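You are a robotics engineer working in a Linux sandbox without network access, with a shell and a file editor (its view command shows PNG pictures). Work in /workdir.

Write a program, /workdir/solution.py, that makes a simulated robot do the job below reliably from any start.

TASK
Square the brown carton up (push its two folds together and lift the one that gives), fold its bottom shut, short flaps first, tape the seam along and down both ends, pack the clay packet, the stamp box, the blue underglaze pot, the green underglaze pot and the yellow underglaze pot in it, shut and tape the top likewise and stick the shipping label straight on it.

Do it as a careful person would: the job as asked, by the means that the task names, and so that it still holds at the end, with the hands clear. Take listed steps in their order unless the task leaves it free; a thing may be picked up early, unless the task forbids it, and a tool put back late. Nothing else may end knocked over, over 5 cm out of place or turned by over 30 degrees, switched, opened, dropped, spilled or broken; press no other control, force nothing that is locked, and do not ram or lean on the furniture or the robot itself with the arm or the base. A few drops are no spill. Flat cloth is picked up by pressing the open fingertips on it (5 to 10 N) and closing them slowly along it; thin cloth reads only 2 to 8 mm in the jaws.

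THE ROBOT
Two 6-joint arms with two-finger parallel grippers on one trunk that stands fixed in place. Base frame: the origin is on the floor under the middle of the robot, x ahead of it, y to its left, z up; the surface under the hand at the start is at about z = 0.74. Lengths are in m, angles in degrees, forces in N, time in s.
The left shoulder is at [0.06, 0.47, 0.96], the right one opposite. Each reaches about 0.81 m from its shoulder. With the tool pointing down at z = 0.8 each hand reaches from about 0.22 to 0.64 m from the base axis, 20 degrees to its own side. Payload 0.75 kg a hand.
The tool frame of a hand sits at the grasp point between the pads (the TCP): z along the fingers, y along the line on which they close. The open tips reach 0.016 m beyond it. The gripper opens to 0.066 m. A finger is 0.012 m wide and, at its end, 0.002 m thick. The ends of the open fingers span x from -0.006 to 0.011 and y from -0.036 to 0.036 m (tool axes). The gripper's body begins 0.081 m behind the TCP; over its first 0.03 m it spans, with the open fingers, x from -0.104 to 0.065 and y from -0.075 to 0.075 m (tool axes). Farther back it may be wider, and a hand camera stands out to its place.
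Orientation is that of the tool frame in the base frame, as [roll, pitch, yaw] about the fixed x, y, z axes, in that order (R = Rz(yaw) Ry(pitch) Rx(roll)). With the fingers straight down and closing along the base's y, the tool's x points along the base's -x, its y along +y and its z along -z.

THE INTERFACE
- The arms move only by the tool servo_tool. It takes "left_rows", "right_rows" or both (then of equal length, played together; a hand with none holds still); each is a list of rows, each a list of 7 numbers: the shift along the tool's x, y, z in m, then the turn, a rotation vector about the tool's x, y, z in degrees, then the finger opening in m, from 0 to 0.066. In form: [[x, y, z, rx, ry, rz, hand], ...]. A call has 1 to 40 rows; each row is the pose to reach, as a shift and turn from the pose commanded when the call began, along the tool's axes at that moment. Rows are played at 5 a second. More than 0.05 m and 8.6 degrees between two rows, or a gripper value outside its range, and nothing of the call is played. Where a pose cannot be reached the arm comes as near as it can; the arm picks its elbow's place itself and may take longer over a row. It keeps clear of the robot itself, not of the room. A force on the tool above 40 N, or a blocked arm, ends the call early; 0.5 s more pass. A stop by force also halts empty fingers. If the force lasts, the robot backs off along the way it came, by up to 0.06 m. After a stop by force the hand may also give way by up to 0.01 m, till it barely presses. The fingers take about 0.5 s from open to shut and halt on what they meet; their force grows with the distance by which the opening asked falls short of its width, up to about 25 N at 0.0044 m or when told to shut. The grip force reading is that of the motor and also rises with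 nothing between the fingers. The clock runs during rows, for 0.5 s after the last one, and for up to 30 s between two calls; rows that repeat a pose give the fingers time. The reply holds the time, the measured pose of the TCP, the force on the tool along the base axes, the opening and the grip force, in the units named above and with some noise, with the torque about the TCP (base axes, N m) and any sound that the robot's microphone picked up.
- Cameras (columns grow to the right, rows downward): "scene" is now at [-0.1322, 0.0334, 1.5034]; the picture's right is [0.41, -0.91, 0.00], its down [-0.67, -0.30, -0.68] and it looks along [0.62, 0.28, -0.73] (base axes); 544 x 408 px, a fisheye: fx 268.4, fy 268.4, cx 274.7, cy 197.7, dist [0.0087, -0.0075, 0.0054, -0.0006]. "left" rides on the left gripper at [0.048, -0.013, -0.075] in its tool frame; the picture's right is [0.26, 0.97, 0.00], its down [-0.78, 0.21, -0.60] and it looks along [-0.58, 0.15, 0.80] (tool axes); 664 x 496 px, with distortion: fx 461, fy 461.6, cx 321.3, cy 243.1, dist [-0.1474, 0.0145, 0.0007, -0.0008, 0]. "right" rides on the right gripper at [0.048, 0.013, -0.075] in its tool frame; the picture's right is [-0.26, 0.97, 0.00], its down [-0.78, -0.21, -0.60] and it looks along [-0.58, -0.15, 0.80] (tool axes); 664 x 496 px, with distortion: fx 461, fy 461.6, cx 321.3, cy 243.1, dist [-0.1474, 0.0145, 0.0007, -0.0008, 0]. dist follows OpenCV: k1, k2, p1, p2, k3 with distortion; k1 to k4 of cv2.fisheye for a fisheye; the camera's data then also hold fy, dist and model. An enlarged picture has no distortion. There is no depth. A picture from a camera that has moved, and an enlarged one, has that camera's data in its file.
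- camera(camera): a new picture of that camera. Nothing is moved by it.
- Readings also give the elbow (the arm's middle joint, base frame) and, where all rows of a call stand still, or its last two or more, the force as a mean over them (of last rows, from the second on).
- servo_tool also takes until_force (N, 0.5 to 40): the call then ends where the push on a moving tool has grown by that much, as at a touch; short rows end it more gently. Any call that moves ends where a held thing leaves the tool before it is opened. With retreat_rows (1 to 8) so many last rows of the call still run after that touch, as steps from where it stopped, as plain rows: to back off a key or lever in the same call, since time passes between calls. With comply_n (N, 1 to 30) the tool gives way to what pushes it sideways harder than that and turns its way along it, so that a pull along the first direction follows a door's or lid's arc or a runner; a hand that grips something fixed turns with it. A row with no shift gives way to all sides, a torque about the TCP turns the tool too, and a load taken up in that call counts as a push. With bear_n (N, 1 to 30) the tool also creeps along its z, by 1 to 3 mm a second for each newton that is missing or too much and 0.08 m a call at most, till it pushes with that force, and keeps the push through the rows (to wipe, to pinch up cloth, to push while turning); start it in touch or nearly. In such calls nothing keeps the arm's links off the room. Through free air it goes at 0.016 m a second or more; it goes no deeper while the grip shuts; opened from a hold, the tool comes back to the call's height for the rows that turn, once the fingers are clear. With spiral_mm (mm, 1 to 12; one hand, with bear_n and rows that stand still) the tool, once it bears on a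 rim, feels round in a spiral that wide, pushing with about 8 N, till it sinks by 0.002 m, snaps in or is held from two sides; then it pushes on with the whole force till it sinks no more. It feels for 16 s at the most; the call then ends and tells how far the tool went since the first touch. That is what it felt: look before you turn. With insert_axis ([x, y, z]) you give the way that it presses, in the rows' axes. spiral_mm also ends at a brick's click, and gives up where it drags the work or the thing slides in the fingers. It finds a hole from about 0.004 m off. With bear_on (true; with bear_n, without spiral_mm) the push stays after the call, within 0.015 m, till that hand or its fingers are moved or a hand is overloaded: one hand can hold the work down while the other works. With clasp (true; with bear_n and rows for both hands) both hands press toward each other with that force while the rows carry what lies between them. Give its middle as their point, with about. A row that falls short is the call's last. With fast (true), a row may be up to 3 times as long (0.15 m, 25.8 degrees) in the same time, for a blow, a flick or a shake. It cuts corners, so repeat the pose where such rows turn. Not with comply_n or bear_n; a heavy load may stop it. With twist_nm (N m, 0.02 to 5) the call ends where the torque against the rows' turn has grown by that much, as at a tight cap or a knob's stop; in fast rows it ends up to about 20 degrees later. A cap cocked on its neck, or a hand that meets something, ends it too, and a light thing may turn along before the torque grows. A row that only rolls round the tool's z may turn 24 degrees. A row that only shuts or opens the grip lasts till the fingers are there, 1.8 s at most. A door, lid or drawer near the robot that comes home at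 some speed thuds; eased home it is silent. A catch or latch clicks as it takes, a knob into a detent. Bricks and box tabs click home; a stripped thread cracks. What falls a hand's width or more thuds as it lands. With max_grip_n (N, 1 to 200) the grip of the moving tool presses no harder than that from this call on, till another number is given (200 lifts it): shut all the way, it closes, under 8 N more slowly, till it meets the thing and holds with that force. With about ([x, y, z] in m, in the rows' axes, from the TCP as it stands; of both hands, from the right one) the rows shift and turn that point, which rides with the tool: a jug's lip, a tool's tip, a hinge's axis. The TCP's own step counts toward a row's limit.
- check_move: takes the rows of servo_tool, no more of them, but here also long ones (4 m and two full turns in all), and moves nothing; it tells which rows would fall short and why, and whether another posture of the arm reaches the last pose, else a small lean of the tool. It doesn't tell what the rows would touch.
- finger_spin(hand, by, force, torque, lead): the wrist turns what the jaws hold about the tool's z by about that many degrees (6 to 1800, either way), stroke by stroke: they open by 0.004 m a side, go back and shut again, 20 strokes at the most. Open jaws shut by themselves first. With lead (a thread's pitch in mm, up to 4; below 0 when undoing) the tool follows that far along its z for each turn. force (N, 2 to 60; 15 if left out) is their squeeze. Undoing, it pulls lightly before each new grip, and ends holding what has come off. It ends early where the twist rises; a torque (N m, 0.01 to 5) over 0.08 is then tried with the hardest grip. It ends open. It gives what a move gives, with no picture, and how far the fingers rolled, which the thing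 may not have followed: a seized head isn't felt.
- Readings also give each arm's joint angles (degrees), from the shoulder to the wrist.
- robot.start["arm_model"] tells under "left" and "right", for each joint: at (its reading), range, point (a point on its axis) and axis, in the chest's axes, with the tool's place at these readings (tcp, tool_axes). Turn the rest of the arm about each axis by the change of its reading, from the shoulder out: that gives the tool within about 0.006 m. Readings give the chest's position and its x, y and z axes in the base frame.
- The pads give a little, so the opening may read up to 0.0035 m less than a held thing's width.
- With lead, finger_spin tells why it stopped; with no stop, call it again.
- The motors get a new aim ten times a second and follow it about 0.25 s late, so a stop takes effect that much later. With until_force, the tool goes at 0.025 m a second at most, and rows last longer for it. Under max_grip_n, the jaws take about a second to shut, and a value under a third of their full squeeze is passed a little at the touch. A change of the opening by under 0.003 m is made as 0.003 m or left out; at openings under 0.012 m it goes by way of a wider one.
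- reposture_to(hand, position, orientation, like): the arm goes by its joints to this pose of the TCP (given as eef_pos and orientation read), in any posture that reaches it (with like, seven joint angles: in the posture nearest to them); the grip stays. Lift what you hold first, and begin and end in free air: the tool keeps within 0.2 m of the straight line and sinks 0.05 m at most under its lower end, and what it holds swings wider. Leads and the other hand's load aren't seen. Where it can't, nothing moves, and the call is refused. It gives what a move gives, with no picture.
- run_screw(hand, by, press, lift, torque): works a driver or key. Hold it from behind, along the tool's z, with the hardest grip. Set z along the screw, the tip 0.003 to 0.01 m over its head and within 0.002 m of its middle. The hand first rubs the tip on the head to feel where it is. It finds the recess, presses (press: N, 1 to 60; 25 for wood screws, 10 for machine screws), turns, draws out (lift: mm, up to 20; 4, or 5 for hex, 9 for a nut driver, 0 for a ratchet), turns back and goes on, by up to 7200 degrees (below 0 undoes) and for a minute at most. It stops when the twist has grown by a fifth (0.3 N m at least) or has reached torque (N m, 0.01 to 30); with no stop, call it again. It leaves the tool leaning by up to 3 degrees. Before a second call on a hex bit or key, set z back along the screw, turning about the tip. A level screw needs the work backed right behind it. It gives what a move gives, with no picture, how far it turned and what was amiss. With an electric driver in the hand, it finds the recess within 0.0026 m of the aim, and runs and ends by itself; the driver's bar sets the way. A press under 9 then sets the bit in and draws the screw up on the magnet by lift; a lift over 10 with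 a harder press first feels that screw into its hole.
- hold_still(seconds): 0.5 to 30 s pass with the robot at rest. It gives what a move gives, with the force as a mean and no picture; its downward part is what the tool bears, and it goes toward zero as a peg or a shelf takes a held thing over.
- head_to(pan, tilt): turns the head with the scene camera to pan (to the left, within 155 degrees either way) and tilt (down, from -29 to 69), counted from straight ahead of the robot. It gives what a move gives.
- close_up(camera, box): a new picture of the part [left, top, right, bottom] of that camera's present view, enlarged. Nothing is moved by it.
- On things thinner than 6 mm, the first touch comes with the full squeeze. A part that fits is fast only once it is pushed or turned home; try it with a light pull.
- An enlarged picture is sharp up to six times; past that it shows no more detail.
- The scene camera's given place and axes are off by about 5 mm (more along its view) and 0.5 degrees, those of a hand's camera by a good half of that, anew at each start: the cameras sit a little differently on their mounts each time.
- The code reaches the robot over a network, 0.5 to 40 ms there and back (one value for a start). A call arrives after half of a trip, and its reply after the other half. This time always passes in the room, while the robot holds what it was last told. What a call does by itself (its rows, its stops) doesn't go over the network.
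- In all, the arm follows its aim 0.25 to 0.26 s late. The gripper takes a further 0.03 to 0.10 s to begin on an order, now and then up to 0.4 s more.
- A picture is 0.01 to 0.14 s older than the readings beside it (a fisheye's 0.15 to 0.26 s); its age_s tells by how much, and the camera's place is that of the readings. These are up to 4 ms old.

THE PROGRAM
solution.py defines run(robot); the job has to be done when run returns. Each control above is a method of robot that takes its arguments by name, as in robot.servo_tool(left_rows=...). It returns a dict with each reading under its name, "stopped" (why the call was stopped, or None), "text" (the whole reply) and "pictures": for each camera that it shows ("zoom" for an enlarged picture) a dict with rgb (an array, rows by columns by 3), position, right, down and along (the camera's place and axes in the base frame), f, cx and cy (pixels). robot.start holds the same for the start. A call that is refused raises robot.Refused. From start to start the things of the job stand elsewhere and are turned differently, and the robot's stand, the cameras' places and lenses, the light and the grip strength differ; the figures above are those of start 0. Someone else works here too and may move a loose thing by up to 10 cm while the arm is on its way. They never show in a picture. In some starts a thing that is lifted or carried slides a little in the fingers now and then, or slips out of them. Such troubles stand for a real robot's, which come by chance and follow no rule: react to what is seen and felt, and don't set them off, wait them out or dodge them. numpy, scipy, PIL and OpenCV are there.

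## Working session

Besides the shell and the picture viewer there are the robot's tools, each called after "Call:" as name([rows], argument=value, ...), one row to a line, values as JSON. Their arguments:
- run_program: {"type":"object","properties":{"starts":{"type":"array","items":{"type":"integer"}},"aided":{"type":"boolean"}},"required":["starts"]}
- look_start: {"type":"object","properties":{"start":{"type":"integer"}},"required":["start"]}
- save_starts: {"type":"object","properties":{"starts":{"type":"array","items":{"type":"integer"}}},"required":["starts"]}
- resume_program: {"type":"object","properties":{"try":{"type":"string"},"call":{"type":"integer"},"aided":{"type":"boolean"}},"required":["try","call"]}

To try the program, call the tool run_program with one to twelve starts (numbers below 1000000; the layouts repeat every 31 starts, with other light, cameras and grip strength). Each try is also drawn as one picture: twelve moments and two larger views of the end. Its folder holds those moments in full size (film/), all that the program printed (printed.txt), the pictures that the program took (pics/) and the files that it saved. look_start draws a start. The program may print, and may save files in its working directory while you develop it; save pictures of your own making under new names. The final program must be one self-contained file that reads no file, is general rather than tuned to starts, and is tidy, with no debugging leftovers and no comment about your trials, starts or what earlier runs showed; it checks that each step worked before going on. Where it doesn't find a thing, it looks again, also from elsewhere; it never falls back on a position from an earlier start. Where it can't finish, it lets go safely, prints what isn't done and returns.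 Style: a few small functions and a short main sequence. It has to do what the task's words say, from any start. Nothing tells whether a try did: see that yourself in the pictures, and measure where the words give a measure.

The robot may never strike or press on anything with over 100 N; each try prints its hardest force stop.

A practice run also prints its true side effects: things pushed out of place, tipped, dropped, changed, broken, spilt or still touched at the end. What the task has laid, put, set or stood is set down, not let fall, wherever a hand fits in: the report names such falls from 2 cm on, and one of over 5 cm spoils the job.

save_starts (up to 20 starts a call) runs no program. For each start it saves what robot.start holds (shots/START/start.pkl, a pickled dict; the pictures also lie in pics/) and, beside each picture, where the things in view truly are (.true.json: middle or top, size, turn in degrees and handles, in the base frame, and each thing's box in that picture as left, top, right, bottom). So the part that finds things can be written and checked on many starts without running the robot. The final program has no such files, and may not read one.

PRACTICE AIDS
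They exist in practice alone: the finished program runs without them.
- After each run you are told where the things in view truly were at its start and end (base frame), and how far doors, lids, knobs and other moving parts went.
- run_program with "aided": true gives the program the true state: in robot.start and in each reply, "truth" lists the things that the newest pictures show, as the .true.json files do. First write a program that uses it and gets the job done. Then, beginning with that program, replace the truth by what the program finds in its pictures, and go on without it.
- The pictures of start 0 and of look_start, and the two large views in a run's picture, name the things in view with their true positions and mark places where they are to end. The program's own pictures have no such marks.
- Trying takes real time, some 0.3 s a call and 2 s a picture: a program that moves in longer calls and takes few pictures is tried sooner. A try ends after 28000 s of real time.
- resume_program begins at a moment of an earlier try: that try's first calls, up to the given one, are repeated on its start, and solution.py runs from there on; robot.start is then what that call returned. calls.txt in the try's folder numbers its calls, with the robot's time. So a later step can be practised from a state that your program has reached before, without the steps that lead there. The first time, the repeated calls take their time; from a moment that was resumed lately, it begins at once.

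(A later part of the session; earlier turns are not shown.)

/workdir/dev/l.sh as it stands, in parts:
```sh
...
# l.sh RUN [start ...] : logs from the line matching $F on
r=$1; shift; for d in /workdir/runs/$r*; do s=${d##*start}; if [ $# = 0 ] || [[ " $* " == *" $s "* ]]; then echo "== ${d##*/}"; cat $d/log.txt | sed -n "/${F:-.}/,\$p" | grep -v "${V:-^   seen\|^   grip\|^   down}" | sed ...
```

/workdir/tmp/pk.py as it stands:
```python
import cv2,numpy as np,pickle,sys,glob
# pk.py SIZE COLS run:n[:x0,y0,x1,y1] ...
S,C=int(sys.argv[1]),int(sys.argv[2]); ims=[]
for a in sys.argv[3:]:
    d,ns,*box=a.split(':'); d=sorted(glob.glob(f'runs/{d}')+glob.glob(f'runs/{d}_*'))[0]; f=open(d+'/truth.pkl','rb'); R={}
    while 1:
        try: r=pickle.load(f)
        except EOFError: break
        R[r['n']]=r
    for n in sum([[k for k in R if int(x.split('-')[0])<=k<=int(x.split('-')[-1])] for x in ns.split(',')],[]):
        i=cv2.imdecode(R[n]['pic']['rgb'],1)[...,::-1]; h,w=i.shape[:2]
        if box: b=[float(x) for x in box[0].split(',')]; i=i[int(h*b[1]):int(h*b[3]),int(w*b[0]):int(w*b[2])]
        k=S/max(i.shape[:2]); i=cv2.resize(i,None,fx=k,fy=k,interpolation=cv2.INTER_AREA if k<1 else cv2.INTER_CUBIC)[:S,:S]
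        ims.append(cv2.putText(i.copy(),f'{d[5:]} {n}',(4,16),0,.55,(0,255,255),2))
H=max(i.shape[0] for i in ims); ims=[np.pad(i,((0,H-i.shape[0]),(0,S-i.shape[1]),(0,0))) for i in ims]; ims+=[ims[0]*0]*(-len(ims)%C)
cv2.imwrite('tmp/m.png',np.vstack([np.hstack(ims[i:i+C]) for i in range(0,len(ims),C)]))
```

Call:
run_program(starts=[1,3,12,16,6,8,9,11], aided=true)

```text
start 1: the program ran to its end; ended at 697 s after 330 calls; force stops 0; side effects: carton right top is still touched; picture: runs/125_start1/film.png
truly, at the start (base frame, m): brown carton middle [0.4, -0.123, 0.742], turned -75.0 degrees; clay packet middle [0.319, 0.255, 0.759], turned 60.0 degrees; brown carton inside top [0.352, -0.136, 0.818], turned -75.0 degrees; stamp box middle [0.437, 0.167, 0.756], turned -42.0 degrees; blue underglaze pot middle [0.304, 0.118, 0.763], turned -109.0 degrees; green underglaze pot middle [0.544, 0.303, 0.763], turned -123.0 degrees; yellow underglaze pot middle [0.596, -0.082, 0.763], turned 82.0 degrees; shipping label middle [0.561, 0.171, 0.815], turned -121.0 degrees; brown carton left bottom flap middle [0.304, -0.113, 0.748], turned to 0.0 degrees (shut 90.0, open 0.0); brown carton left wall middle [0.391, -0.09, 0.748], turned to 2.0 degrees (shut 90.0, open 0.0); brown carton front bottom flap middle [0.31, -0.148, 0.742], turned to 0.0 degrees (shut 90.0, open 0.0); brown carton left top flap middle [0.478, -0.066, 0.748], turned to 0.0 degrees (shut 90.0, open 0.0); brown carton front top flap middle [0.491, -0.099, 0.742], turned to 0.0 degrees (shut 90.0, open 0.0); brown carton back bottom flap middle [0.349, -0.293, 0.751], turned to 0.0 degrees (shut 90.0, open 0.0); brown carton back wall middle [0.439, -0.268,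 0.751], turned to 178.0 degrees (shut 90.0, open 0.0); brown carton back top flap middle [0.53, -0.243, 0.751], turned to 0.0 degrees (shut 90.0, open 0.0)
truly, at the end (base frame, m): brown carton middle [0.445, 0.054, 0.802], turned -90.0 degrees; clay packet middle [0.272, 0.539, 0.759], turned 93.0 degrees; stamp box middle [0.387, 0.019, 0.771], turned -83.0 degrees; blue underglaze pot middle [0.274, 0.45, 0.763], turned -111.0 degrees; green underglaze pot middle [0.281, 0.362, 0.763], turned -92.0 degrees; yellow underglaze pot middle [0.34, 0.362, 0.763], turned 102.0 degrees; shipping label middle [0.561, 0.171, 0.815], turned -121.0 degrees; brown carton right top flap middle [0.373, -0.089, 0.885], turned to -53.9 degrees (shut 90.0, open 0.0); brown carton right wall middle [0.368, -0.061, 0.81], turned to 87.4 degrees (shut 90.0, open 0.0); brown carton back top flap middle [0.291, 0.051, 0.902], turned to -5.5 degrees (shut 90.0, open 0.0); brown carton front top flap middle [0.483, 0.057, 0.87], turned to -68.2 degrees (shut 90.0, open 0.0); brown carton right bottom flap middle [0.365, -0.025, 0.756], turned to 89.7 degrees (shut 90.0, open 0.0); brown carton back wall middle [0.291, 0.047, 0.808], turned to 92.6 degrees (shut 90.0, open 0.0); brown carton left top flap middle [0.369, 0.194, 0.876], turned to -47.4 degrees (shut 90.0, open 0.0); brown carton back bottom flap middle [0.327, 0.045, 0.751], turned to 89.7 degrees (shut 90.0, open 0.0); brown carton front bottom flap middle [0.404, 0.052, 0.748], turned to 89.9 degrees (shut 90.0, open 0.0)
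truly, parts that move: brown carton left bottom flap turns from 90 (shut) to 0 (open) degrees: 0 at the start, -0.8 to 155.6 on the way, 90.9 at the end; brown carton left wall turns from 90 (shut) to 0 (open) degrees: 2 at the start, 2 to 135 on the way, 87.4 at the end; brown carton front bottom flap turns from 90 (shut) to 0 (open) degrees: 0 at the start, -27.3 to 90.4 on the way, 89.9 at the end; brown carton left top flap turns from 90 (shut) to 0 (open) degrees: 0 at the start, -83.2 to 0 on the way, -47.4 at the end; brown carton front top flap turns from 90 (shut) to 0 (open) degrees: 0 at the start, -117.3 to 4.5 on the way, -68.2 at the end; brown carton back bottom flap turns from 90 (shut) to 0 (open) degrees: 0 at the start, -37.6 to 90.4 on the way, 89.7 at the end; brown carton back wall turns from 90 (shut) to 0 (open) degrees: 178 at the start, 45 to 178 on the way, 92.6 at the end; brown carton back top flap turns from 90 (shut) to 0 (open) degrees: 0 at the start, -27.5 to 3.5 on the way, -5.5 at the end

start 3: the program ran to its end; ended at 1093 s after 531 calls; force stops 1, the hardest at 40 N; side effects: blue underglaze pot was let fall 2 cm into its place; picture: runs/125_start3/film.png
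truly, at the start (base frame, m): clay packet middle [0.554, 0.242, 0.759], turned -22.0 degrees; brown carton inside top [0.351, -0.183, 0.818], turned -11.0 degrees; stamp box middle [0.425, 0.062, 0.756], turned -95.0 degrees; blue underglaze pot middle [0.548, 0.125, 0.763], turned 167.0 degrees; green underglaze pot middle [0.381, 0.168, 0.763], turned 168.0 degrees; yellow underglaze pot middle [0.31, 0.076, 0.763], turned -85.0 degrees; shipping label middle [0.629, 0.1, 0.815], turned -88.0 degrees; brown carton left wall middle [0.326, -0.127, 0.748], turned to 2.0 degrees (shut 90.0, open 0.0); brown carton left bottom flap middle [0.309, -0.216, 0.748], turned to 0.0 degrees (shut 90.0, open 0.0); brown carton front bottom flap middle [0.343, -0.226, 0.742], turned to 0.0 degrees (shut 90.0, open 0.0); brown carton back wall middle [0.508, -0.163, 0.751], turned to 178.0 degrees (shut 90.0, open 0.0); brown carton left top flap middle [0.344, -0.039, 0.748], turned to 0.0 degrees (shut 90.0, open 0.0); brown carton front top flap middle [0.379, -0.042, 0.742], turned to 0.0 degrees (shut 90.0, open 0.0); brown carton back bottom flap middle [0.49, -0.255, 0.751], turned to 0.0 degrees (shut 90.0, open 0.0); brown carton back top flap middle [0.526, -0.071, 0.751], turned to 0.0 degrees (shut 90.0, open 0.0); label feeder middle [0.655, 0.101, 0.777], turned -88.0 degrees
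truly, at the end (base frame, m): brown carton middle [0.432, -0.024, 0.797], turned -42.0 degrees; green underglaze pot middle [0.38, -0.073, 0.766], turned -141.0 degrees; shipping label middle [0.41, -0.072, 0.855], turned -132.0 degrees; middle mould piece middle [0.435, 0.613, 0.779], turned -98.0 degrees; middle mould piece middle [0.5, 0.528, 0.779], turned -85.0 degrees; red wedge middle [0.425, 0.736, 0.797], turned -90.0 degrees; red tape gun middle [0.537, -0.517, 0.769], turned 7.0 degrees; pressure block middle [0.545, 0.615, 0.775], turned -86.0 degrees; brown carton back top flap middle [0.359, -0.114, 0.853], turned to 90.2 degrees (shut 90.0, open 0.0); brown carton right top flap middle [0.436, -0.134, 0.846], turned to 94.6 degrees (shut 90.0, open 0.0); brown carton back wall middle [0.333, -0.142, 0.797], turned to 92.4 degrees (shut 90.0, open 0.0)
truly, parts that move: brown carton left wall turns from 90 (shut) to 0 (open) degrees: 2 at the start, 2 to 135 on the way, 87.6 at the end; brown carton left bottom flap turns from 90 (shut) to 0 (open) degrees: 0 at the start, -0.1 to 160.4 on the way, 89.7 at the end; brown carton front bottom flap turns from 90 (shut) to 0 (open) degrees: 0 at the start, -29.6 to 90.5 on the way, 90 at the end; brown carton back wall turns from 90 (shut) to 0 (open) degrees: 178 at the start, 45 to 178 on the way, 92.4 at the end; brown carton left top flap turns from 90 (shut) to 0 (open) degrees: 0 at the start, -88.1 to 146.5 on the way, 90 at the end; brown carton front top flap turns from 90 (shut) to 0 (open) degrees: 0 at the start, -112.6 to 90.4 on the way, 90.3 at the end; brown carton back bottom flap turns from 90 (shut) to 0 (open) degrees: 0 at the start, -40.7 to 90.5 on the way, 90 at the end; brown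 carton back top flap turns from 90 (shut) to 0 (open) degrees: 0 at the start, -28.9 to 90.4 on the way, 90.2 at the end

start 12: the program ran to its end; ended at 1133 s after 541 calls; force stops 0; side effects: none; picture: runs/125_start12/film.png
truly, at the start (base frame, m): brown carton middle [0.484, -0.243, 0.742], turned -64.0 degrees; clay packet middle [0.481, 0.167, 0.759], turned 13.0 degrees; brown carton inside top [0.439, -0.265, 0.818], turned -64.0 degrees; stamp box middle [0.433, 0.038, 0.756], turned 73.0 degrees; blue underglaze pot middle [0.4, 0.151, 0.763], turned 177.0 degrees; green underglaze pot middle [0.613, 0.151, 0.763], turned 28.0 degrees; yellow underglaze pot middle [0.489, -0.061, 0.763], turned -2.0 degrees; shipping label middle [0.582, 0.003, 0.815], turned -91.0 degrees; brown carton left bottom flap middle [0.388, -0.251, 0.748], turned to 0.0 degrees (shut 90.0, open 0.0); brown carton front bottom flap middle [0.4, -0.284, 0.742], turned to 0.0 degrees (shut 90.0, open 0.0); brown carton left wall middle [0.469, -0.211, 0.748], turned to 2.0 degrees (shut 90.0, open 0.0); brown carton back bottom flap middle [0.465, -0.419, 0.751], turned to 0.0 degrees (shut 90.0, open 0.0); brown carton back wall middle [0.549, -0.378, 0.751], turned to 178.0 degrees (shut 90.0, open 0.0); brown carton left top flap middle [0.55, -0.172, 0.748], turned to 0.0 degrees (shut 90.0, open 0.0); brown carton front top flap middle [0.568, -0.202, 0.742], turned to 0.0 degrees (shut 90.0, open 0.0); label feeder middle [0.608, 0.002, 0.777], turned -91.0 degrees
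truly, at the end (base frame, m): brown carton middle [0.473, -0.038, 0.797], turned -40.0 degrees; green underglaze pot middle [0.43, -0.091, 0.766], turned 81.0 degrees; shipping label middle [0.429, -0.077, 0.859], turned -134.0 degrees; middle mould piece middle [0.535, 0.513, 0.779], turned -98.0 degrees; red wedge middle [0.525, 0.636, 0.797], turned -90.0 degrees; brown carton back top flap middle [0.402, -0.129, 0.853], turned to 89.6 degrees (shut 90.0, open 0.0); brown carton back wall middle [0.377, -0.158, 0.797], turned to 92.2 degrees (shut 90.0, open 0.0); middle mould piece middle [0.6, 0.428, 0.779], turned -85.0 degrees; brown carton right top flap middle [0.48, -0.147, 0.847], turned to 93.8 degrees (shut 90.0, open 0.0); slip funnel middle [0.525, 0.687, 0.769], turned -90.0 degrees
truly, parts that move: brown carton left bottom flap turns from 90 (shut) to 0 (open) degrees: 0 at the start, -5.7 to 145.3 on the way, 89.7 at the end; brown carton front bottom flap turns from 90 (shut) to 0 (open) degrees: 0 at the start, -27.9 to 90.4 on the way, 90 at the end; brown carton left wall turns from 90 (shut) to 0 (open) degrees: 2 at the start, 2 to 135 on the way, 87.8 at the end; brown carton back bottom flap turns from 90 (shut) to 0 (open) degrees: 0 at the start, -39.1 to 90.4 on the way, 89.1 at the end; brown carton back wall turns from 90 (shut) to 0 (open) degrees: 178 at the start, 45 to 178 on the way, 92.2 at the end; brown carton left top flap turns from 90 (shut) to 0 (open) degrees: 0 at the start, -80.3 to 146.6 on the way, 90 at the end; brown carton front top flap turns from 90 (shut) to 0 (open) degrees: 0 at the start, -117.1 to 90.4 on the way, 90.3 at the end; brown carton back top flap turns from 90 (shut) to 0 (open) degrees: 0 at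 the start, -27.7 to 90.4 on the way, 89.6 at the end

start 16: the program ran to its end; ended at 1429 s after 705 calls; force stops 4, the hardest at 43 N; side effects: none; picture: runs/125_start16/film.png
truly, at the start (base frame, m): brown carton middle [0.425, -0.203, 0.742], turned -90.0 degrees; clay packet middle [0.43, 0.107, 0.759], turned -86.0 degrees; brown carton inside top [0.375, -0.203, 0.818], turned -90.0 degrees; stamp box middle [0.405, 0.03, 0.756], turned -80.0 degrees; blue underglaze pot middle [0.304, 0.032, 0.763], turned -177.0 degrees; green underglaze pot middle [0.509, 0.168, 0.763], turned -177.0 degrees; yellow underglaze pot middle [0.377, 0.204, 0.763], turned -97.0 degrees; shipping label middle [0.585, 0.042, 0.815], turned -90.0 degrees; brown carton left bottom flap middle [0.335, -0.168, 0.748], turned to 0.0 degrees (shut 90.0, open 0.0); brown carton left wall middle [0.425, -0.168, 0.748], turned to 2.0 degrees (shut 90.0, open 0.0); brown carton front bottom flap middle [0.331, -0.203, 0.742], turned to 0.0 degrees (shut 90.0, open 0.0); brown carton left top flap middle [0.515, -0.168, 0.748], turned to 0.0 degrees (shut 90.0, open 0.0); brown carton back bottom flap middle [0.331, -0.353, 0.751], turned to 0.0 degrees (shut 90.0, open 0.0); brown carton back wall middle [0.425, -0.353, 0.751], turned to 178.0 degrees (shut 90.0, open 0.0); brown carton front top flap middle [0.519, -0.203, 0.742], turned to 0.0 degrees (shut 90.0, open 0.0); label feeder middle [0.611, 0.042, 0.777], turned -90.0 degrees
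truly, at the end (base frame, m): brown carton middle [0.446, -0.037, 0.797], turned -40.0 degrees; green underglaze pot middle [0.399, -0.098, 0.766], turned -122.0 degrees; shipping label middle [0.512, 0.083, 0.815], turned -98.0 degrees; middle mould piece middle [0.435, 0.513, 0.779], turned -98.0 degrees; red wedge middle [0.425, 0.636, 0.797], turned -90.0 degrees; middle mould piece middle [0.5, 0.428, 0.779], turned -85.0 degrees; red tape gun middle [0.475, -0.59, 0.769], turned 15.0 degrees; pressure block middle [0.545, 0.515, 0.775], turned -86.0 degrees; slip funnel middle [0.425, 0.687, 0.769], turned -90.0 degrees; brown carton back top flap middle [0.376, -0.129, 0.853], turned to 90.1 degrees (shut 90.0, open 0.0); brown carton back wall middle [0.351, -0.158, 0.797], turned to 92.2 degrees (shut 90.0, open 0.0); slip funnel middle [0.425, 0.733, 0.769], turned -90.0 degrees; brown carton right top flap middle [0.454, -0.146, 0.846], turned to 94.4 degrees (shut 90.0, open 0.0); funnel stand middle [0.425, 0.732, 0.751], turned -90.0 degrees
truly, parts that move: brown carton left bottom flap turns from 90 (shut) to 0 (open) degrees: 0 at the start, -3.2 to 154.6 on the way, 89.7 at the end; brown carton left wall turns from 90 (shut) to 0 (open) degrees: 2 at the start, 2 to 135 on the way, 87.8 at the end; brown carton front bottom flap turns from 90 (shut) to 0 (open) degrees: 0 at the start, -33.5 to 90.4 on the way, 90 at the end; brown carton left top flap turns from 90 (shut) to 0 (open) degrees: 0 at the start, -84.9 to 146.6 on the way, 90.8 at the end; brown carton back bottom flap turns from 90 (shut) to 0 (open) degrees: 0 at the start, -34 to 90.5 on the way, 90 at the end; brown carton back wall turns from 90 (shut) to 0 (open) degrees: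 178 at the start, 45 to 178 on the way, 92.2 at the end; brown carton front top flap turns from 90 (shut) to 0 (open) degrees: 0 at the start, -114.2 to 90.4 on the way, 90.3 at the end; brown carton back top flap turns from 90 (shut) to 0 (open) degrees: 0 at the start, -35.5 to 90.4 on the way, 90.1 at the end

start 6: the program ran to its end; ended at 236 s after 119 calls; force stops 3, the hardest at 40 N; side effects: none; picture: runs/125_start6/film.png
truly, at the start (base frame, m): brown carton middle [0.409, -0.134, 0.742], turned -70.0 degrees; clay packet middle [0.486, 0.18, 0.759], turned -129.0 degrees; brown carton inside top [0.362, -0.15, 0.818], turned -70.0 degrees; stamp box middle [0.43, 0.047, 0.756], turned -86.0 degrees; blue underglaze pot middle [0.298, 0.125, 0.763], turned 48.0 degrees; green underglaze pot middle [0.39, 0.123, 0.763], turned -71.0 degrees; yellow underglaze pot middle [0.332, 0.046, 0.763], turned 60.0 degrees; shipping label middle [0.587, 0.101, 0.815], turned -87.0 degrees; brown carton front bottom flap middle [0.32, -0.165, 0.742], turned to 0.0 degrees (shut 90.0, open 0.0); brown carton left bottom flap middle [0.312, -0.131, 0.748], turned to 0.0 degrees (shut 90.0, open 0.0); brown carton left wall middle [0.397, -0.101, 0.748], turned to 2.0 degrees (shut 90.0, open 0.0); brown carton back wall middle [0.459, -0.275, 0.751], turned to 178.0 degrees (shut 90.0, open 0.0); brown carton back bottom flap middle [0.371, -0.307, 0.751], turned to 0.0 degrees (shut 90.0, open 0.0); brown carton left top flap middle [0.481, -0.07, 0.748], turned to 0.0 degrees (shut 90.0, open 0.0); brown carton front top flap middle [0.497, -0.102, 0.742], turned to 0.0 degrees (shut 90.0, open 0.0); brown carton back top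 flap middle [0.547, -0.243, 0.751], turned to 0.0 degrees (shut 90.0, open 0.0)
truly, at the end (base frame, m): brown carton middle [0.413, 0.113, 0.742], turned -78.0 degrees; clay packet middle [0.281, 0.364, 0.759], turned -85.0 degrees; brown carton inside top [0.364, 0.103, 0.818], turned -78.0 degrees; stamp box middle [0.379, 0.371, 0.756], turned -84.0 degrees; blue underglaze pot middle [0.278, 0.541, 0.763], turned 49.0 degrees; green underglaze pot middle [0.278, 0.452, 0.763], turned -70.0 degrees; yellow underglaze pot middle [0.336, 0.452, 0.763], turned 62.0 degrees; shipping label middle [0.587, 0.101, 0.815], turned -87.0 degrees; middle mould piece middle [0.435, 0.563, 0.779], turned -98.0 degrees; middle mould piece middle [0.5, 0.478, 0.779], turned -85.0 degrees; red tape gun middle [0.484, -0.499, 0.769], turned 12.0 degrees; red wedge middle [0.425, 0.686, 0.797], turned -90.0 degrees; pressure block middle [0.545, 0.565, 0.775], turned -86.0 degrees; slip funnel middle [0.425, 0.737, 0.769], turned -90.0 degrees; brown carton left wall middle [0.402, 0.163, 0.79], turned to 36.2 degrees (shut 90.0, open 0.0); brown carton left bottom flap middle [0.314, 0.144, 0.789], turned to 0.2 degrees (shut 90.0, open 0.0)
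truly, parts that move: brown carton front bottom flap turns from 90 (shut) to 0 (open) degrees: 0 at the start, 0 to 0.8 on the way, 0.8 at the end; brown carton left bottom flap turns from 90 (shut) to 0 (open) degrees: 0 at the start, 0 to 0.3 on the way, 0.2 at the end; brown carton left wall turns from 90 (shut) to 0 (open) degrees: 2 at the start, 2 to 83.7 on the way, 36.2 at the end; brown carton back wall turns from 90 (shut) to 0 (open) degrees: 178 at the start, 96.3 to 178 on the way, 143.8 at the end; brown carton back bottom flap turns from 90 (shut) to 0 (open) degrees: 0 at the start, 0 to 0.6 on the way, 0.5 at the end; brown carton left top flap turns from 90 (shut) to 0 (open) degrees: 0 at the start, -2.1 to 0 on the way, -1.3 at the end; brown carton front top flap turns from 90 (shut) to 0 (open) degrees: 0 at the start, 0 to 1 on the way, 0.9 at the end; brown carton back top flap turns from 90 (shut) to 0 (open) degrees: 0 at the start, 0 to 0.1 on the way, 0.1 at the end

start 8: the program ran to its end; ended at 187 s after 104 calls; force stops 3, the hardest at 40 N; side effects: none; picture: runs/125_start8/film.png
truly, at the start (base frame, m): brown carton middle [0.425, -0.153, 0.742], turned -90.0 degrees; clay packet middle [0.395, 0.248, 0.759], turned 107.0 degrees; brown carton inside top [0.375, -0.153, 0.818], turned -90.0 degrees; stamp box middle [0.462, 0.027, 0.756], turned 105.0 degrees; blue underglaze pot middle [0.387, 0.128, 0.763], turned -87.0 degrees; green underglaze pot middle [0.322, 0.17, 0.763], turned 30.0 degrees; yellow underglaze pot middle [0.499, 0.186, 0.763], turned -138.0 degrees; shipping label middle [0.585, 0.092, 0.815], turned -90.0 degrees; brown carton left bottom flap middle [0.335, -0.118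, 0.748], turned to 0.0 degrees (shut 90.0, open 0.0); brown carton front bottom flap middle [0.331, -0.153, 0.742], turned to 0.0 degrees (shut 90.0, open 0.0); brown carton left wall middle [0.425, -0.118, 0.748], turned to 2.0 degrees (shut 90.0, open 0.0); brown carton left top flap middle [0.515, -0.118, 0.748], turned to 0.0 degrees (shut 90.0, open 0.0); brown carton back bottom flap middle [0.331, -0.303, 0.751], turned to 0.0 degrees (shut 90.0, open 0.0); brown carton front top flap middle [0.519, -0.153, 0.742], turned to 0.0 degrees (shut 90.0, open 0.0); brown carton back wall middle [0.425, -0.303, 0.751], turned to 178.0 degrees (shut 90.0, open 0.0); label feeder middle [0.611, 0.092, 0.777], turned -90.0 degrees
truly, at the end (base frame, m): brown carton middle [0.361, -0.079, 0.742], turned -92.0 degrees; clay packet middle [0.273, 0.45, 0.759], turned 88.0 degrees; brown carton inside top [0.312, -0.077, 0.818], turned -92.0 degrees; stamp box middle [0.373, 0.359, 0.756], turned 88.0 degrees; blue underglaze pot middle [0.353, 0.45, 0.763], turned -84.0 degrees; green underglaze pot middle [0.272, 0.542, 0.763], turned 30.0 degrees; yellow underglaze pot middle [0.276, 0.357, 0.763], turned -138.0 degrees; shipping label middle [0.585, 0.092, 0.815], turned -90.0 degrees; middle mould piece middle [0.435, 0.563, 0.779], turned -98.0 degrees; middle mould piece middle [0.5, 0.478, 0.779], turned -85.0 degrees; red tape gun middle [0.474, -0.544, 0.769], turned 10.0 degrees; red wedge middle [0.425, 0.686, 0.797], turned -90.0 degrees; brown carton right wall middle [0.353, -0.264, 0.744], turned to 2.0 degrees (shut 90.0, open 0.0); pressure block middle [0.545, 0.565, 0.775], turned -86.0 degrees; brown carton back wall middle [0.355, -0.229, 0.751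], turned to 178.0 degrees (shut 90.0, open 0.0); brown carton back bottom flap middle [0.261, -0.225, 0.751], turned to 0.4 degrees (shut 90.0, open 0.0)
truly, parts that move: brown carton left bottom flap turns from 90 (shut) to 0 (open) degrees: 0 at the start, 0 to 0.4 on the way, 0.4 at the end; brown carton front bottom flap turns from 90 (shut) to 0 (open) degrees: 0 at the start, 0 to 0 on the way, 0 at the end; brown carton left wall turns from 90 (shut) to 0 (open) degrees: 2 at the start, 2 to 2 on the way, 2 at the end; brown carton left top flap turns from 90 (shut) to 0 (open) degrees: 0 at the start, 0 to 0 on the way, 0 at the end; brown carton back bottom flap turns from 90 (shut) to 0 (open) degrees: 0 at the start, 0 to 0.4 on the way, 0.4 at the end; brown carton front top flap turns from 90 (shut) to 0 (open) degrees: 0 at the start, 0 to 0 on the way, 0 at the end; brown carton back wall turns from 90 (shut) to 0 (open) degrees: 178 at the start, 178 to 178 on the way, 178 at the end; brown carton back top flap turns from 90 (shut) to 0 (open) degrees: 0 at the start, 0 to 0 on the way, 0 at the end

start 9: the program ran to its end; ended at 1106 s after 535 calls; force stops 0; side effects: none; picture: runs/125_start9/film.png
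truly, at the start (base frame, m): brown carton middle [0.363, -0.194, 0.742], turned -86.0 degrees; clay packet middle [0.446, 0.201, 0.759], turned 29.0 degrees; brown carton inside top [0.314, -0.198, 0.818], turned -86.0 degrees; stamp box middle [0.42, -0.002, 0.756], turned 84.0 degrees; blue underglaze pot middle [0.304, 0.158, 0.763], turned 99.0 degrees; green underglaze pot middle [0.534, -0.096, 0.763], turned 158.0 degrees; yellow underglaze pot middle [0.318, 0.009, 0.763], turned -107.0 degrees; shipping label middle [0.624, 0.099, 0.815], turned -82.0 degrees; brown carton back wall middle [0.374, -0.344, 0.751], turned to 178.0 degrees (shut 90.0, open 0.0); brown carton left wall middle [0.361, -0.159, 0.748], turned to 2.0 degrees (shut 90.0, open 0.0); brown carton back bottom flap middle [0.28, -0.35, 0.751], turned to 0.0 degrees (shut 90.0, open 0.0); brown carton back top flap middle [0.467, -0.338, 0.751], turned to 0.0 degrees (shut 90.0, open 0.0); brown carton front bottom flap middle [0.27, -0.201, 0.742], turned to 0.0 degrees (shut 90.0, open 0.0); brown carton front top flap middle [0.457, -0.188, 0.742], turned to 0.0 degrees (shut 90.0, open 0.0); brown carton left bottom flap middle [0.271, -0.166, 0.748], turned to 0.0 degrees (shut 90.0, open 0.0); brown carton left top flap middle [0.451, -0.153, 0.748], turned to 0.0 degrees (shut 90.0, open 0.0)
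truly, at the end (base frame, m): brown carton middle [0.434, -0.043, 0.797], turned -42.0 degrees; green underglaze pot middle [0.396, -0.106, 0.766], turned -132.0 degrees; shipping label middle [0.408, -0.084, 0.855], turned -134.0 degrees; middle mould piece middle [0.435, 0.564, 0.779], turned -98.0 degrees; middle mould piece middle [0.5, 0.479, 0.779], turned -85.0 degrees; red wedge middle [0.425, 0.686, 0.797], turned -90.0 degrees; red tape gun middle [0.476, -0.523, 0.769], turned 10.0 degrees; pressure block middle [0.545, 0.565, 0.775], turned -86.0 degrees; brown carton back top flap middle [0.361, -0.133, 0.853], turned to 90.3 degrees (shut 90.0, open 0.0); brown carton right top flap middle [0.439, -0.153, 0.846], turned to 94.5 degrees (shut 90.0, open 0.0); brown carton back wall middle [0.336, -0.161, 0.797], turned to 92.6 degrees (shut 90.0, open 0.0); slip funnel middle [0.425, 0.737, 0.769], turned -90.0 degrees; brown carton right wall middle [0.468, -0.177, 0.797], turned to 87.4 degrees (shut 90.0, open 0.0)
truly, parts that move: brown carton back wall turns from 90 (shut) to 0 (open) degrees: 178 at the start, 45 to 178 on the way, 92.6 at the end; brown carton left wall turns from 90 (shut) to 0 (open) degrees: 2 at the start, 2 to 135 on the way, 87.4 at the end; brown carton back bottom flap turns from 90 (shut) to 0 (open) degrees: 0 at the start, -30.6 to 90.5 on the way, 90 at the end; brown carton back top flap turns from 90 (shut) to 0 (open) degrees: 0 at the start, -30.4 to 90.6 on the way, 90.3 at the end; brown carton front bottom flap turns from 90 (shut) to 0 (open) degrees: 0 at the start, -31.2 to 90.4 on the way, 90 at the end; brown carton front top flap turns from 90 (shut) to 0 (open) degrees: 0 at the start, -123 to 90.4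 on the way, 90.3 at the end; brown carton left bottom flap turns from 90 (shut) to 0 (open) degrees: 0 at the start, -5.8 to 148.4 on the way, 89.7 at the end; brown carton left top flap turns from 90 (shut) to 0 (open) degrees: 0 at the start, -87.8 to 146.5 on the way, 90.4 at the end

start 11: the program ran to its end; ended at 973 s after 447 calls; force stops 1, the hardest at 43 N; side effects: none; picture: runs/125_start11/film.png
truly, at the start (base frame, m): brown carton middle [0.428, -0.102, 0.742], turned -63.0 degrees; clay packet middle [0.41, 0.199, 0.759], turned -79.0 degrees; brown carton inside top [0.384, -0.125, 0.818], turned -63.0 degrees; stamp box middle [0.604, 0.063, 0.756], turned -74.0 degrees; blue underglaze pot middle [0.321, 0.207, 0.763], turned -107.0 degrees; green underglaze pot middle [0.281, 0.053, 0.763], turned -88.0 degrees; yellow underglaze pot middle [0.401, 0.116, 0.763], turned 140.0 degrees; shipping label middle [0.539, 0.187, 0.815], turned -85.0 degrees; brown carton left bottom flap middle [0.332, -0.112, 0.748], turned to 0.0 degrees (shut 90.0, open 0.0); brown carton front bottom flap middle [0.345, -0.145, 0.742], turned to 0.0 degrees (shut 90.0, open 0.0); brown carton left wall middle [0.412, -0.071, 0.748], turned to 2.0 degrees (shut 90.0, open 0.0); label feeder middle [0.564, 0.19, 0.777], turned -85.0 degrees; brown carton left top flap middle [0.492, -0.029, 0.748], turned to 0.0 degrees (shut 90.0, open 0.0); brown carton back bottom flap middle [0.414, -0.278, 0.751], turned to 0.0 degrees (shut 90.0, open 0.0); brown carton front top flap middle [0.512, -0.059, 0.742], turned to 0.0 degrees (shut 90.0, open 0.0); brown carton back wall middle [0.497, -0.235, 0.751], turned to 178.0 degrees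 (shut 90.0, open 0.0)
truly, at the end (base frame, m): brown carton middle [0.505, 0.054, 0.867], turned -62.0 degrees; clay packet middle [0.472, 0.038, 0.804], turned -67.0 degrees; brown carton inside top [0.469, 0.035, 0.785], turned -62.0 degrees; stamp box middle [0.5, -0.023, 0.803], turned -60.0 degrees; blue underglaze pot middle [0.459, -0.062, 0.776], turned -8.0 degrees; green underglaze pot middle [0.428, -0.007, 0.773], turned -70.0 degrees; yellow underglaze pot middle [0.399, 0.032, 0.804], turned -180.0 degrees; shipping label middle [0.539, 0.187, 0.815], turned -85.0 degrees; middle mould piece middle [0.435, 0.563, 0.779], turned -98.0 degrees; middle mould piece middle [0.5, 0.478, 0.779], turned -85.0 degrees; red wedge middle [0.425, 0.686, 0.797], turned -90.0 degrees; red tape gun middle [0.498, -0.546, 0.769], turned 0.0 degrees; pressure block middle [0.545, 0.565, 0.775], turned -86.0 degrees; slip funnel middle [0.425, 0.737, 0.769], turned -90.0 degrees; brown carton left wall middle [0.396, 0.119, 0.828], turned to 87.6 degrees (shut 90.0, open 0.0)
truly, parts that move: brown carton left bottom flap turns from 90 (shut) to 0 (open) degrees: 0 at the start, -3.2 to 151.6 on the way, 89.7 at the end; brown carton front bottom flap turns from 90 (shut) to 0 (open) degrees: 0 at the start, -33.1 to 90.5 on the way, 89.9 at the end; brown carton left wall turns from 90 (shut) to 0 (open) degrees: 2 at the start, 2 to 135 on the way, 87.6 at the end; brown carton left top flap turns from 90 (shut) to 0 (open) degrees: 0 at the start, -85.3 to 154.5 on the way, 92.6 at the end; brown carton back bottom flap turns from 90 (shut) to 0 (open) degrees: 0 at the start, -30.3 to 90.5 on the way, 89.9 at the end; brown carton front top flap turns from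 90 (shut) to 0 (open) degrees: 0 at the start, -118.1 to 11.1 on the way, -8 at the end; brown carton back wall turns from 90 (shut) to 0 (open) degrees: 178 at the start, 45 to 178 on the way, 92.4 at the end; brown carton back top flap turns from 90 (shut) to 0 (open) degrees: 0 at the start, -31.6 to 1.4 on the way, -5.4 at the end
```

```bash
cd /workdir; python3 dev/s.py 125
```

```text
125_start1 #clear:8 !18 set_down>gets_through l the force on the tool chan; !38 set_down>gets_through l the force on the tool chan; #open:91 f f t38 o98 t91 #stand:126 #spread:133 bbb #short:148 b #long:156 bb g [True] b w17,16,16,16 #flip:253 b (-0.006) #flare:261 bbbb #pack:307 b FAILURE the carton is not to be seen [main, 2186, persist, 2025, pack_all, 1899, see_box, 2170, see_box, 893, find, 346]; 
125_start11 #clear:8 !18 set_down>gets_through l the force on the tool chan; !42 set_down>gets_through l the force on the tool chan; !54 set_down>gets_through l the force on the tool chan; #open:68 f f t39 o95 t92 #stand:103 #spread:110 bbb #short:125 b #long:133 bb g [True] b w17,16,16,16 #flip:230 b (-0.009) #flare:238 bbbb #pack:284 bbb !328 set_down>gets_through l the force on the tool chan; !329 set_down>gets_through l the force on the tool chan; !330 set_down>gets_through l the force on the tool chan; b !345 set_down>gets_through l the force on the tool chan; !346 set_down>gets_through l the force on the tool chan; !347 set_down>gets_through l the force on the tool chan; b #back:365 bb #short2:377 bb !398 fold_short_flaps>gets_through r the force on the tool pass; BLOCKED 398; bb #long2:411 !423 bear>gets_through l the arm was blocked; the c; BLOCKED 423; b !437 bear>gets_through l the arm was blocked; the c; BLOCKED 437; FAILURE the carton is not to be seen [main, 2186, persist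, 2028, see_carton, 898, see_box, 2170, see_box, 893, find, 346]; 
125_start12 #clear:8 #open:94 f f f t35 o91 t91 #stand:136 #spread:143 bbb #short:158 b #long:166 bb g [True] b w15,15,15,15 #flip:261 b (-0.019) #flare:269 bbbb #pack:315 bb !344 set_down>gets_through l the force on the tool chan; b !359 set_down>gets_through l the force on the tool chan; b !374 set_down>gets_through l the force on the tool chan; !375 set_down>gets_through l the force on the tool chan; !376 set_down>gets_through l the force on the tool chan; b #back:394 bb #short2:406 b #long2:415 bb g [True] b w14,14,13,13 #label:510 bb stuck 8,21 -2.3 0.7; 
125_start16 #clear:8 !18 set_down>gets_through l the force on the tool chan; !30 set_down>gets_through l the force on the tool chan; !42 set_down>gets_through l the force on the tool chan; !66 set_down>gets_through l the force on the tool chan; #open:68 f f !81 lift_fold>gets_through r the force on the tool pass; BLOCKED 81; t2 f t37 o81 !104 push_past_square>gets_through r the force on the tool pass; BLOCKED 104; t38 o84 o98 t91 #stand:124 !no IK 129 right 12 384,46,1002 d 0.604 persist>stand_up>ge; !no IK 130 right 0 453,44,970 d 0.622 persist>stand_up>gets; !no IK 131 right 0 438,44,995 d 0.606 persist>stand_up>fly>; #spread:131 bbbb #short:153 b #long:161 bb g [True] b w17,16,16,15 #flip:260 b (0.022) b (0.017) #flare:275 bbbb #pack:321 bbbbb #back:412 bb #short2:424 b #long2:433 bb g [False] bb g [False] bb g [False] b w16,15,14,14 #label:672 b !679 take_label>gets_through l the force on the tool pass; BLOCKED 679; !jump 681 left 3 39,16,108,-48,-8,-24 39,13,106,-90,-6,19; bb !690 take_label>gets_through l the force on the tool pass; BLOCKED 690; bb !701 take_label>gets_through l the arm was blocked (hand ; BLOCKED 701; b FAILURE the arms keep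 meeting something [main, 2186, persist, 2029]; 
125_start3 #clear:8 !42 set_down>gets_through l the force on the tool chan; #open:68 f f t41 o95 t91 #stand:103 #spread:110 bbb #short:125 b #long:133 bb g [True] b w22,22,21,21 #flip:232 b (0.001) #flare:240 bbbb #pack:286 bbbb !345 set_down>gets_through l the force on the tool chan; b #back:364 bbb #short2:384 b #long2:393 bb g [True] b w21,20,20,21 #label:488 b !495 take_label>gets_through l the force on the tool pass; BLOCKED 495; bb !506 take_label>gets_through l the held thing left the to; b stuck -12,26 0.4 0.84; 
125_start6 #clear:7 !29 set_down>gets_through l the force on the tool chan; !53 set_down>gets_through l the force on the tool chan; #open:67 f f t38 o73 !95 push_past_square>gets_through r the force on the tool pass; BLOCKED 95; t34 o82 !106 push_past_square>gets_through r the force on the tool pass; BLOCKED 106; t43 !115 push_past_square>gets_through r the force on the tool pass; BLOCKED 115; t39 FAILURE the arms keep meeting something [main, 2186, persist, 2029]; 
125_start8 #clear:8 !18 set_down>gets_through l the force on the tool chan; !30 set_down>gets_through l the force on the tool chan; !66 set_down>gets_through l the force on the tool chan; #open:68 f f !82 lift_fold>gets_through r the force on the tool pass; BLOCKED 82; t3 f !91 lift_fold>gets_through r the force on the tool pass; BLOCKED 91; t3 f !100 lift_fold>gets_through r the force on the tool pass; BLOCKED 100; t3 FAILURE the arms keep meeting something [main, 2186, persist, 2029]; 
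125_start9 #clear:7 !29 set_down>gets_through l the force on the tool chan; !61 set_down>gets_through l the force on the tool chan; #open:90 f f t36 o93 t91 #stand:125 #spread:132 bbbb #short:154 b #long:162 bb g [True] b w16,15,15,15 #flip:255 b (-0.005) #flare:263 bbbb #pack:309 bbbb !368 set_down>gets_through l the force on the tool chan; !369 set_down>gets_through l the force on the tool chan; !370 set_down>gets_through l the force on the tool chan; b #back:388 bb #short2:400 b #long2:409 bb g [True] b w15,15,14,14 #label:504 bb stuck -4,30 -1.2 0.84; 
```

```bash
cd /workdir; for s in 8 6 16; do echo == $s; awk '/## open/,/## stand/' runs/125_start$s/log.txt | cut -c1-330 | head -40; done; sed -n 78,84p runs/125_start8/calls.txt | cut -c1-300
```

```text
== 8
## open 68
71 flat 65,-98,0 -89
78 flat 5,0,0 -91
   ! 82 persist>open_carton>lift_fold>gets_through stopped in row 4 (right hand): the force on the tool passed its limit at 40 N (the readings are from after the stop); the commanded pose is now the measured one
82 L p363,65,756 e0,0,0 r0,0,0 f2,-3,0 w0 q46,39,97,38,31,13 | R p367,-332,757 e0,0,0 r0,0,0 f2,1,-1 w50 q4,28,131,69,38,-145 |
BLOCKED 82
86 tube 362,-70,740 -92,3 err 0,-3 1,1
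87 flat -1,-12,0 -91
   ! 91 persist>open_carton>lift_fold>gets_through stopped in row 4 (right hand): the force on the tool passed its limit at 40 N (the readings are from after the stop); the commanded pose is now the measured one
91 L p356,65,756 e0,0,0 r0,0,0 f1,-6,2 w0 q47,39,99,38,29,14 | R p358,-346,756 e0,0,0 r0,0,0 f0,2,-2 w50 q1,27,132,66,40,-147 |
BLOCKED 91
95 tube 362,-70,740 -93,3 err 0,-3 0,1
96 flat -1,-12,0 -91
   ! 100 persist>open_carton>lift_fold>gets_through stopped in row 4 (right hand): the force on the tool passed its limit at 40 N (the readings are from after the stop); the commanded pose is now the measured one
100 L p355,54,758 e0,0,0 r0,0,0 f2,-2,-2 w0 q48,40,96,36,30,17 | R p363,-346,757 e0,0,0 r0,0,0 f0,0,0 w50 q1,27,132,68,39,-146 |
BLOCKED 100
104 tube 361,-82,740 -92,3 err 0,-3 0,1
FAILURE the arms keep meeting something [('main', 2186), ('persist', 2029)]
== 6
## open 67
70 flat 71,-75,0 -69
77 flat 3,1,0 -89
88 tube 362,-31,740 -87,38 err -8,-4 1,5
   over ('27,24,0', '-86,73')
   T bb=0 bw=107 lb=0 lt=0 lw=73 rb=0 rt=0 rw=73 ('392,-5,742', -85.0, 0) ('342,-9,818', -85.0, None)
   ! 95 persist>open_carton>overfold>push_past_square>gets_through stopped in row 2 (right hand): the force on the tool passed its limit at 40 N (the readings are from after the stop); the commanded pose is now the measured one
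95 L p373,113,748 e0,0,0 r0,0,0 f-2,4,3 w0 q36,39,115,102,34,-54 | R p388,-137,899 e0,0,0 r0,0,0 f2,-2,3 w66 q33,16,109,49,42,-2 |
BLOCKED 95
99 tube 392,21,740 -84,34
   over ('17,22,0', '-82,82')
   T bb=0 bt=0 bw=100 lb=0 lt=0 lw=80 rb=0 rw=80 ('411,44,742', -82.0, 0) ('362,37,818', -82.0, None)
   ! 106 persist>open_carton>overfold>push_past_square>gets_through stopped in row 4 (right hand): the force on the tool passed its limit at 40 N (the readings are from after the stop); the commanded pose is now the measured one
106 L p391,163,748 e0,0,0 r0,0,0 f-2,4,4 w0 q28,38,119,102,36,-57 | R p425,-70,905 e0,0,0 r0,0,0 f3,1,4 w66 q37,28,88,42,49,7 |
BLOCKED 106
110 tube 408,85,740 -81,43 err -4,-4 0,3
   ! 115 persist>open_carton>overfold>push_past_square>gets_through stopped in row 2 (right hand): the force on the tool passed its limit at 40 N (the readings are from after the stop); the commanded pose is now the measured one
115 L p398,215,761 e0,0,0 r0,0,0 f-3,3,5 w0 q20,34,124,98,40,-62 | R p452,-52,897 e0,0,0 r0,0,0 f-1,-6,5 w65 q34,36,80,50,53,3 |
BLOCKED 115
119 tube 409,109,740 -78,39 err -4,-4 0,3
FAILURE the arms keep meeting something [('main', 2186), ('persist', 2029)]
== 16
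## open 68
71 flat 64,-149,0 -89
78 flat 9,3,0 -91
   ! 81 persist>open_carton>lift_fold>gets_through stopped in row 4 (right hand): the force on the tool passed its limit at 43 N (the readings are from after the stop); the commanded pose is now the measured one
81 L p368,104,751 e0,0,0 r0,0,0 f-1,0,4 w0 q42,37,103,40,30,8 | R p368,-341,765 e0,0,0 r0,0,0 f-2,-2,6 w51 q1,27,130,65,42,-146 |
BLOCKED 81
85 tube 368,-52,740 -91,2
86 flat 9,3,0 -91
97 tube 378,-33,740 -90,37
   over ('18,13,0', '-88,81')
   T bb=0 bw=99 lb=0 lt=0 lw=81 rb=0 rt=0 rw=81 ('396,-20,742', -87.0, 0) ('346,-22,818', -87.0, None)
   ! 104 persist>open_carton>overfold>push_past_square>gets_through stopped in row 4 (right hand): the force on the tool passed its limit at 40 N (the readings are from after the stop); the commanded pose is now the measured one
104 L p397,113,748 e0,0,0 r0,0,0 f-1,3,3 w0 q33,41,109,92,36,-46 | R p402,-123,895 e0,0,0 r0,0,0 f3,0,2 w66 q34,19,105,47,41,4 |
BLOCKED 104
108 tube 398,26,740 -81,38
   over ('14,12,0', '-78,84')
   T bb=0 bw=96 lb=0 lt=-1 lw=84 rb=0 rt=0 rw=84 ('412,38,742', -78.0, 0) ('363,28,818', -78.0, None)
   over ('16,11,0', '-79,98')
   T bb=0 bw=81 lb=0 lt=-1 lw=99 rb=0 rt=0 rw=99 ('414,39,742', -78.0, 0) ('365,28,819', -78.0, None)
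124 tube 415,42,740 -92,91 err -1,-1 -1,0
## stand 124
78 129.2 s close_up
79 134.4 s servo_tool
80 135.9 s servo_tool
81 137.3 s servo_tool
82 138.8 s servo_tool
83 141.6 s servo_tool
84 142.9 s servo_tool
```

```bash
cd /workdir; grep -l "passed its limit" runs/1[0-2]*/log.txt | while read f; do grep -H "passed its limit" $f | sed 's/stopped in row/r/; s/: the force on the tool passed its limit at//; s/(the readings.*//; s/runs.//; s/.log.txt: *//' ; done | head -40; awk '/## open/,/## stand/' runs/122_start16/log.txt | cut -c1-200; ls runs/125_start8 runs/125_start8/film
```

```text
100_start20! 415 shut_long_flaps>fold_long_flaps>bear r 1 (left hand) 40 N 
105_start2! 362 seal>tape>put_gun_back r 6 (right hand) 45 N 
105_start2! 363 seal>tape>put_gun_back r 7 (right hand) 50 N 
105_start21! 111 open_carton>lift_fold r 4 (right hand) 40 N 
105_start7! 81 open_carton>lift_fold r 4 (right hand) 40 N 
106_start21! 97 open_carton>lift_fold r 4 (right hand) 40 N 
106_start21! 116 open_carton>lift_fold r 4 (right hand) 40 N 
106_start21! 260 turn_over r 4 (right hand) 40 N 
112_start12! 308 flare>lay_far_flap_out>bear r 1 (left hand) 40 N 
112_start2! 96 open_carton>overfold r 4 (right hand) 40 N 
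112_start5! 320 pack_all>pack>pick>lift r 4 (left hand) 47 N 
112_start5! 469 seal>tape>put_gun_back r 7 (right hand) 48 N 
112_start5! 470 seal>tape>put_gun_back r 5 (right hand) 48 N 
122_start1! 326 turn_over>take_by_corners>fly r 3 (right hand) 40 N 
122_start12! 301 flare>lay_far_flap_out>bear r 2 (left hand) 41 N 
122_start12! 303 flare>lay_far_flap_out>bear r 5 (left hand) 41 N 
122_start12! 305 flare>lay_far_flap_out>bear r 5 (left hand) 40 N 
122_start12! 307 flare>lay_far_flap_out>bear r 5 (left hand) 40 N 
122_start12! 309 flare>lay_far_flap_out>bear r 5 (left hand) 42 N 
122_start12! 311 flare>lay_far_flap_out>bear r 5 (left hand) 42 N 
122_start12! 313 flare>lay_far_flap_out>bear r 5 (left hand) 44 N 
122_start12! 315 flare>lay_far_flap_out>bear r 5 (left hand) 41 N 
122_start12! 451 seal>shut_long_flaps>fold_long_flaps r 9 (right hand) 41 N 
122_start12! 498 seal>shut_long_flaps>fold_long_flaps r 8 (right hand) 48 N 
122_start12! 548 seal>shut_long_flaps>fold_long_flaps>bear r 2 (left hand) 40 N 
122_start12! 564 seal>shut_long_flaps>fold_long_flaps r 3 (left hand) 40 N 
122_start12! 597 seal>shut_long_flaps>fold_long_flaps>bear r 3 (left hand) 40 N 
122_start12! 605 seal>shut_long_flaps>fold_long_flaps r 4 (left hand) 40 N 
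123_start12! 316 lay_far_flap_out>bear r 2 (left hand) 42 N 
123_start12! 319 lay_far_flap_out>bear r 5 (left hand) 42 N 
123_start12! 328 lay_far_flap_out>bear r 2 (left hand) 44 N 
125_start11! 398 persist>shut_short_flaps>fold_short_flaps>gets_through r 20 (right hand) 43 N 
125_start16! 81 persist>open_carton>lift_fold>gets_through r 4 (right hand) 43 N 
125_start16! 104 persist>open_carton>overfold>push_past_square>gets_through r 4 (right hand) 40 N 
125_start16! 679 persist>stick_label>take_label>gets_through r 9 (left hand) 40 N 
125_start16! 690 persist>stick_label>take_label>gets_through r 9 (left hand) 40 N 
125_start3! 495 persist>stick_label>take_label>gets_through r 10 (left hand) 40 N 
125_start6! 95 persist>open_carton>overfold>push_past_square>gets_through r 2 (right hand) 40 N 
125_start6! 106 persist>open_carton>overfold>push_past_square>gets_through r 4 (right hand) 40 N 
125_start6! 115 persist>open_carton>overfold>push_past_square>gets_through r 2 (right hand) 40 N 
## open 79
82 flat 67,-149,0 -90
89 flat 6,4,0 -89
100 tube 366,-35,740 -89,39
   over ('14,6,0', '-88,91')
   T bb=0 bw=89 lb=0 lt=0 lw=91 rb=0 rt=0 rw=91 ('380,-28,742', -88.0, 0) ('331,-30,818', -88.0, None)
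114 tube 379,-40,740 -87,91 err -1,0 0,0
## stand 114
runs/125_start8:
calls.txt
film
film.png
log.txt
pics
printed.txt
solution.py
state.pkl
truth.pkl

runs/125_start8/film:
00_0s.png
01_12s.png
02_24s.png
03_43s.png
04_56s.png
05_76s.png
06_90s.png
07_108s.png
08_124s.png
09_149s.png
10_167s.png
11_187s.png
```

View /workdir/runs/125_start8/film.png

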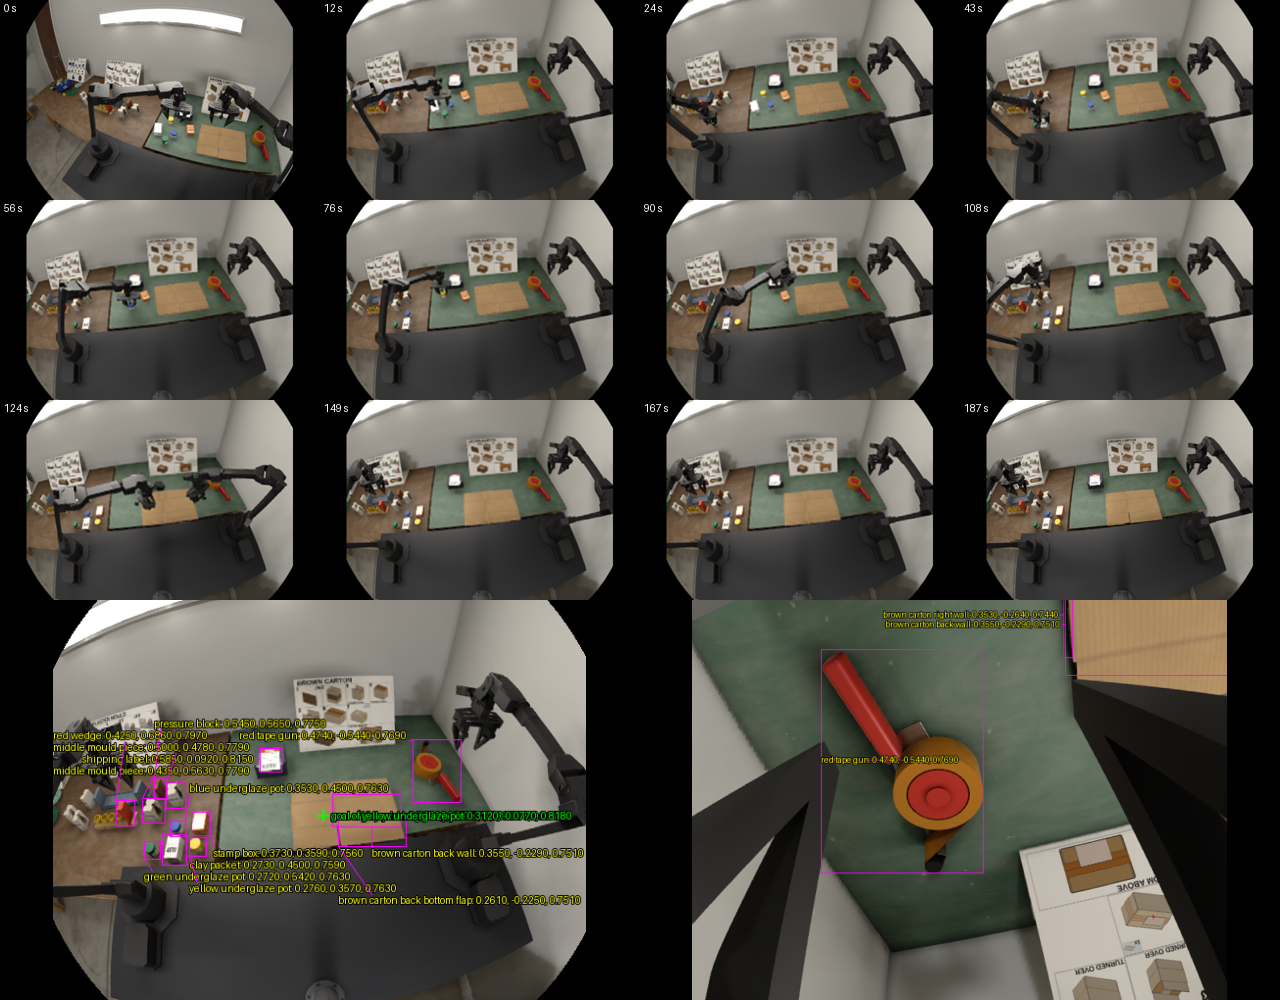

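```bash
cd /workdir; python3 tmp/pk.py 480 3 125_start6:94,105 125_start16:103,114,116 122_start16:106
```

```text
(no output)
```

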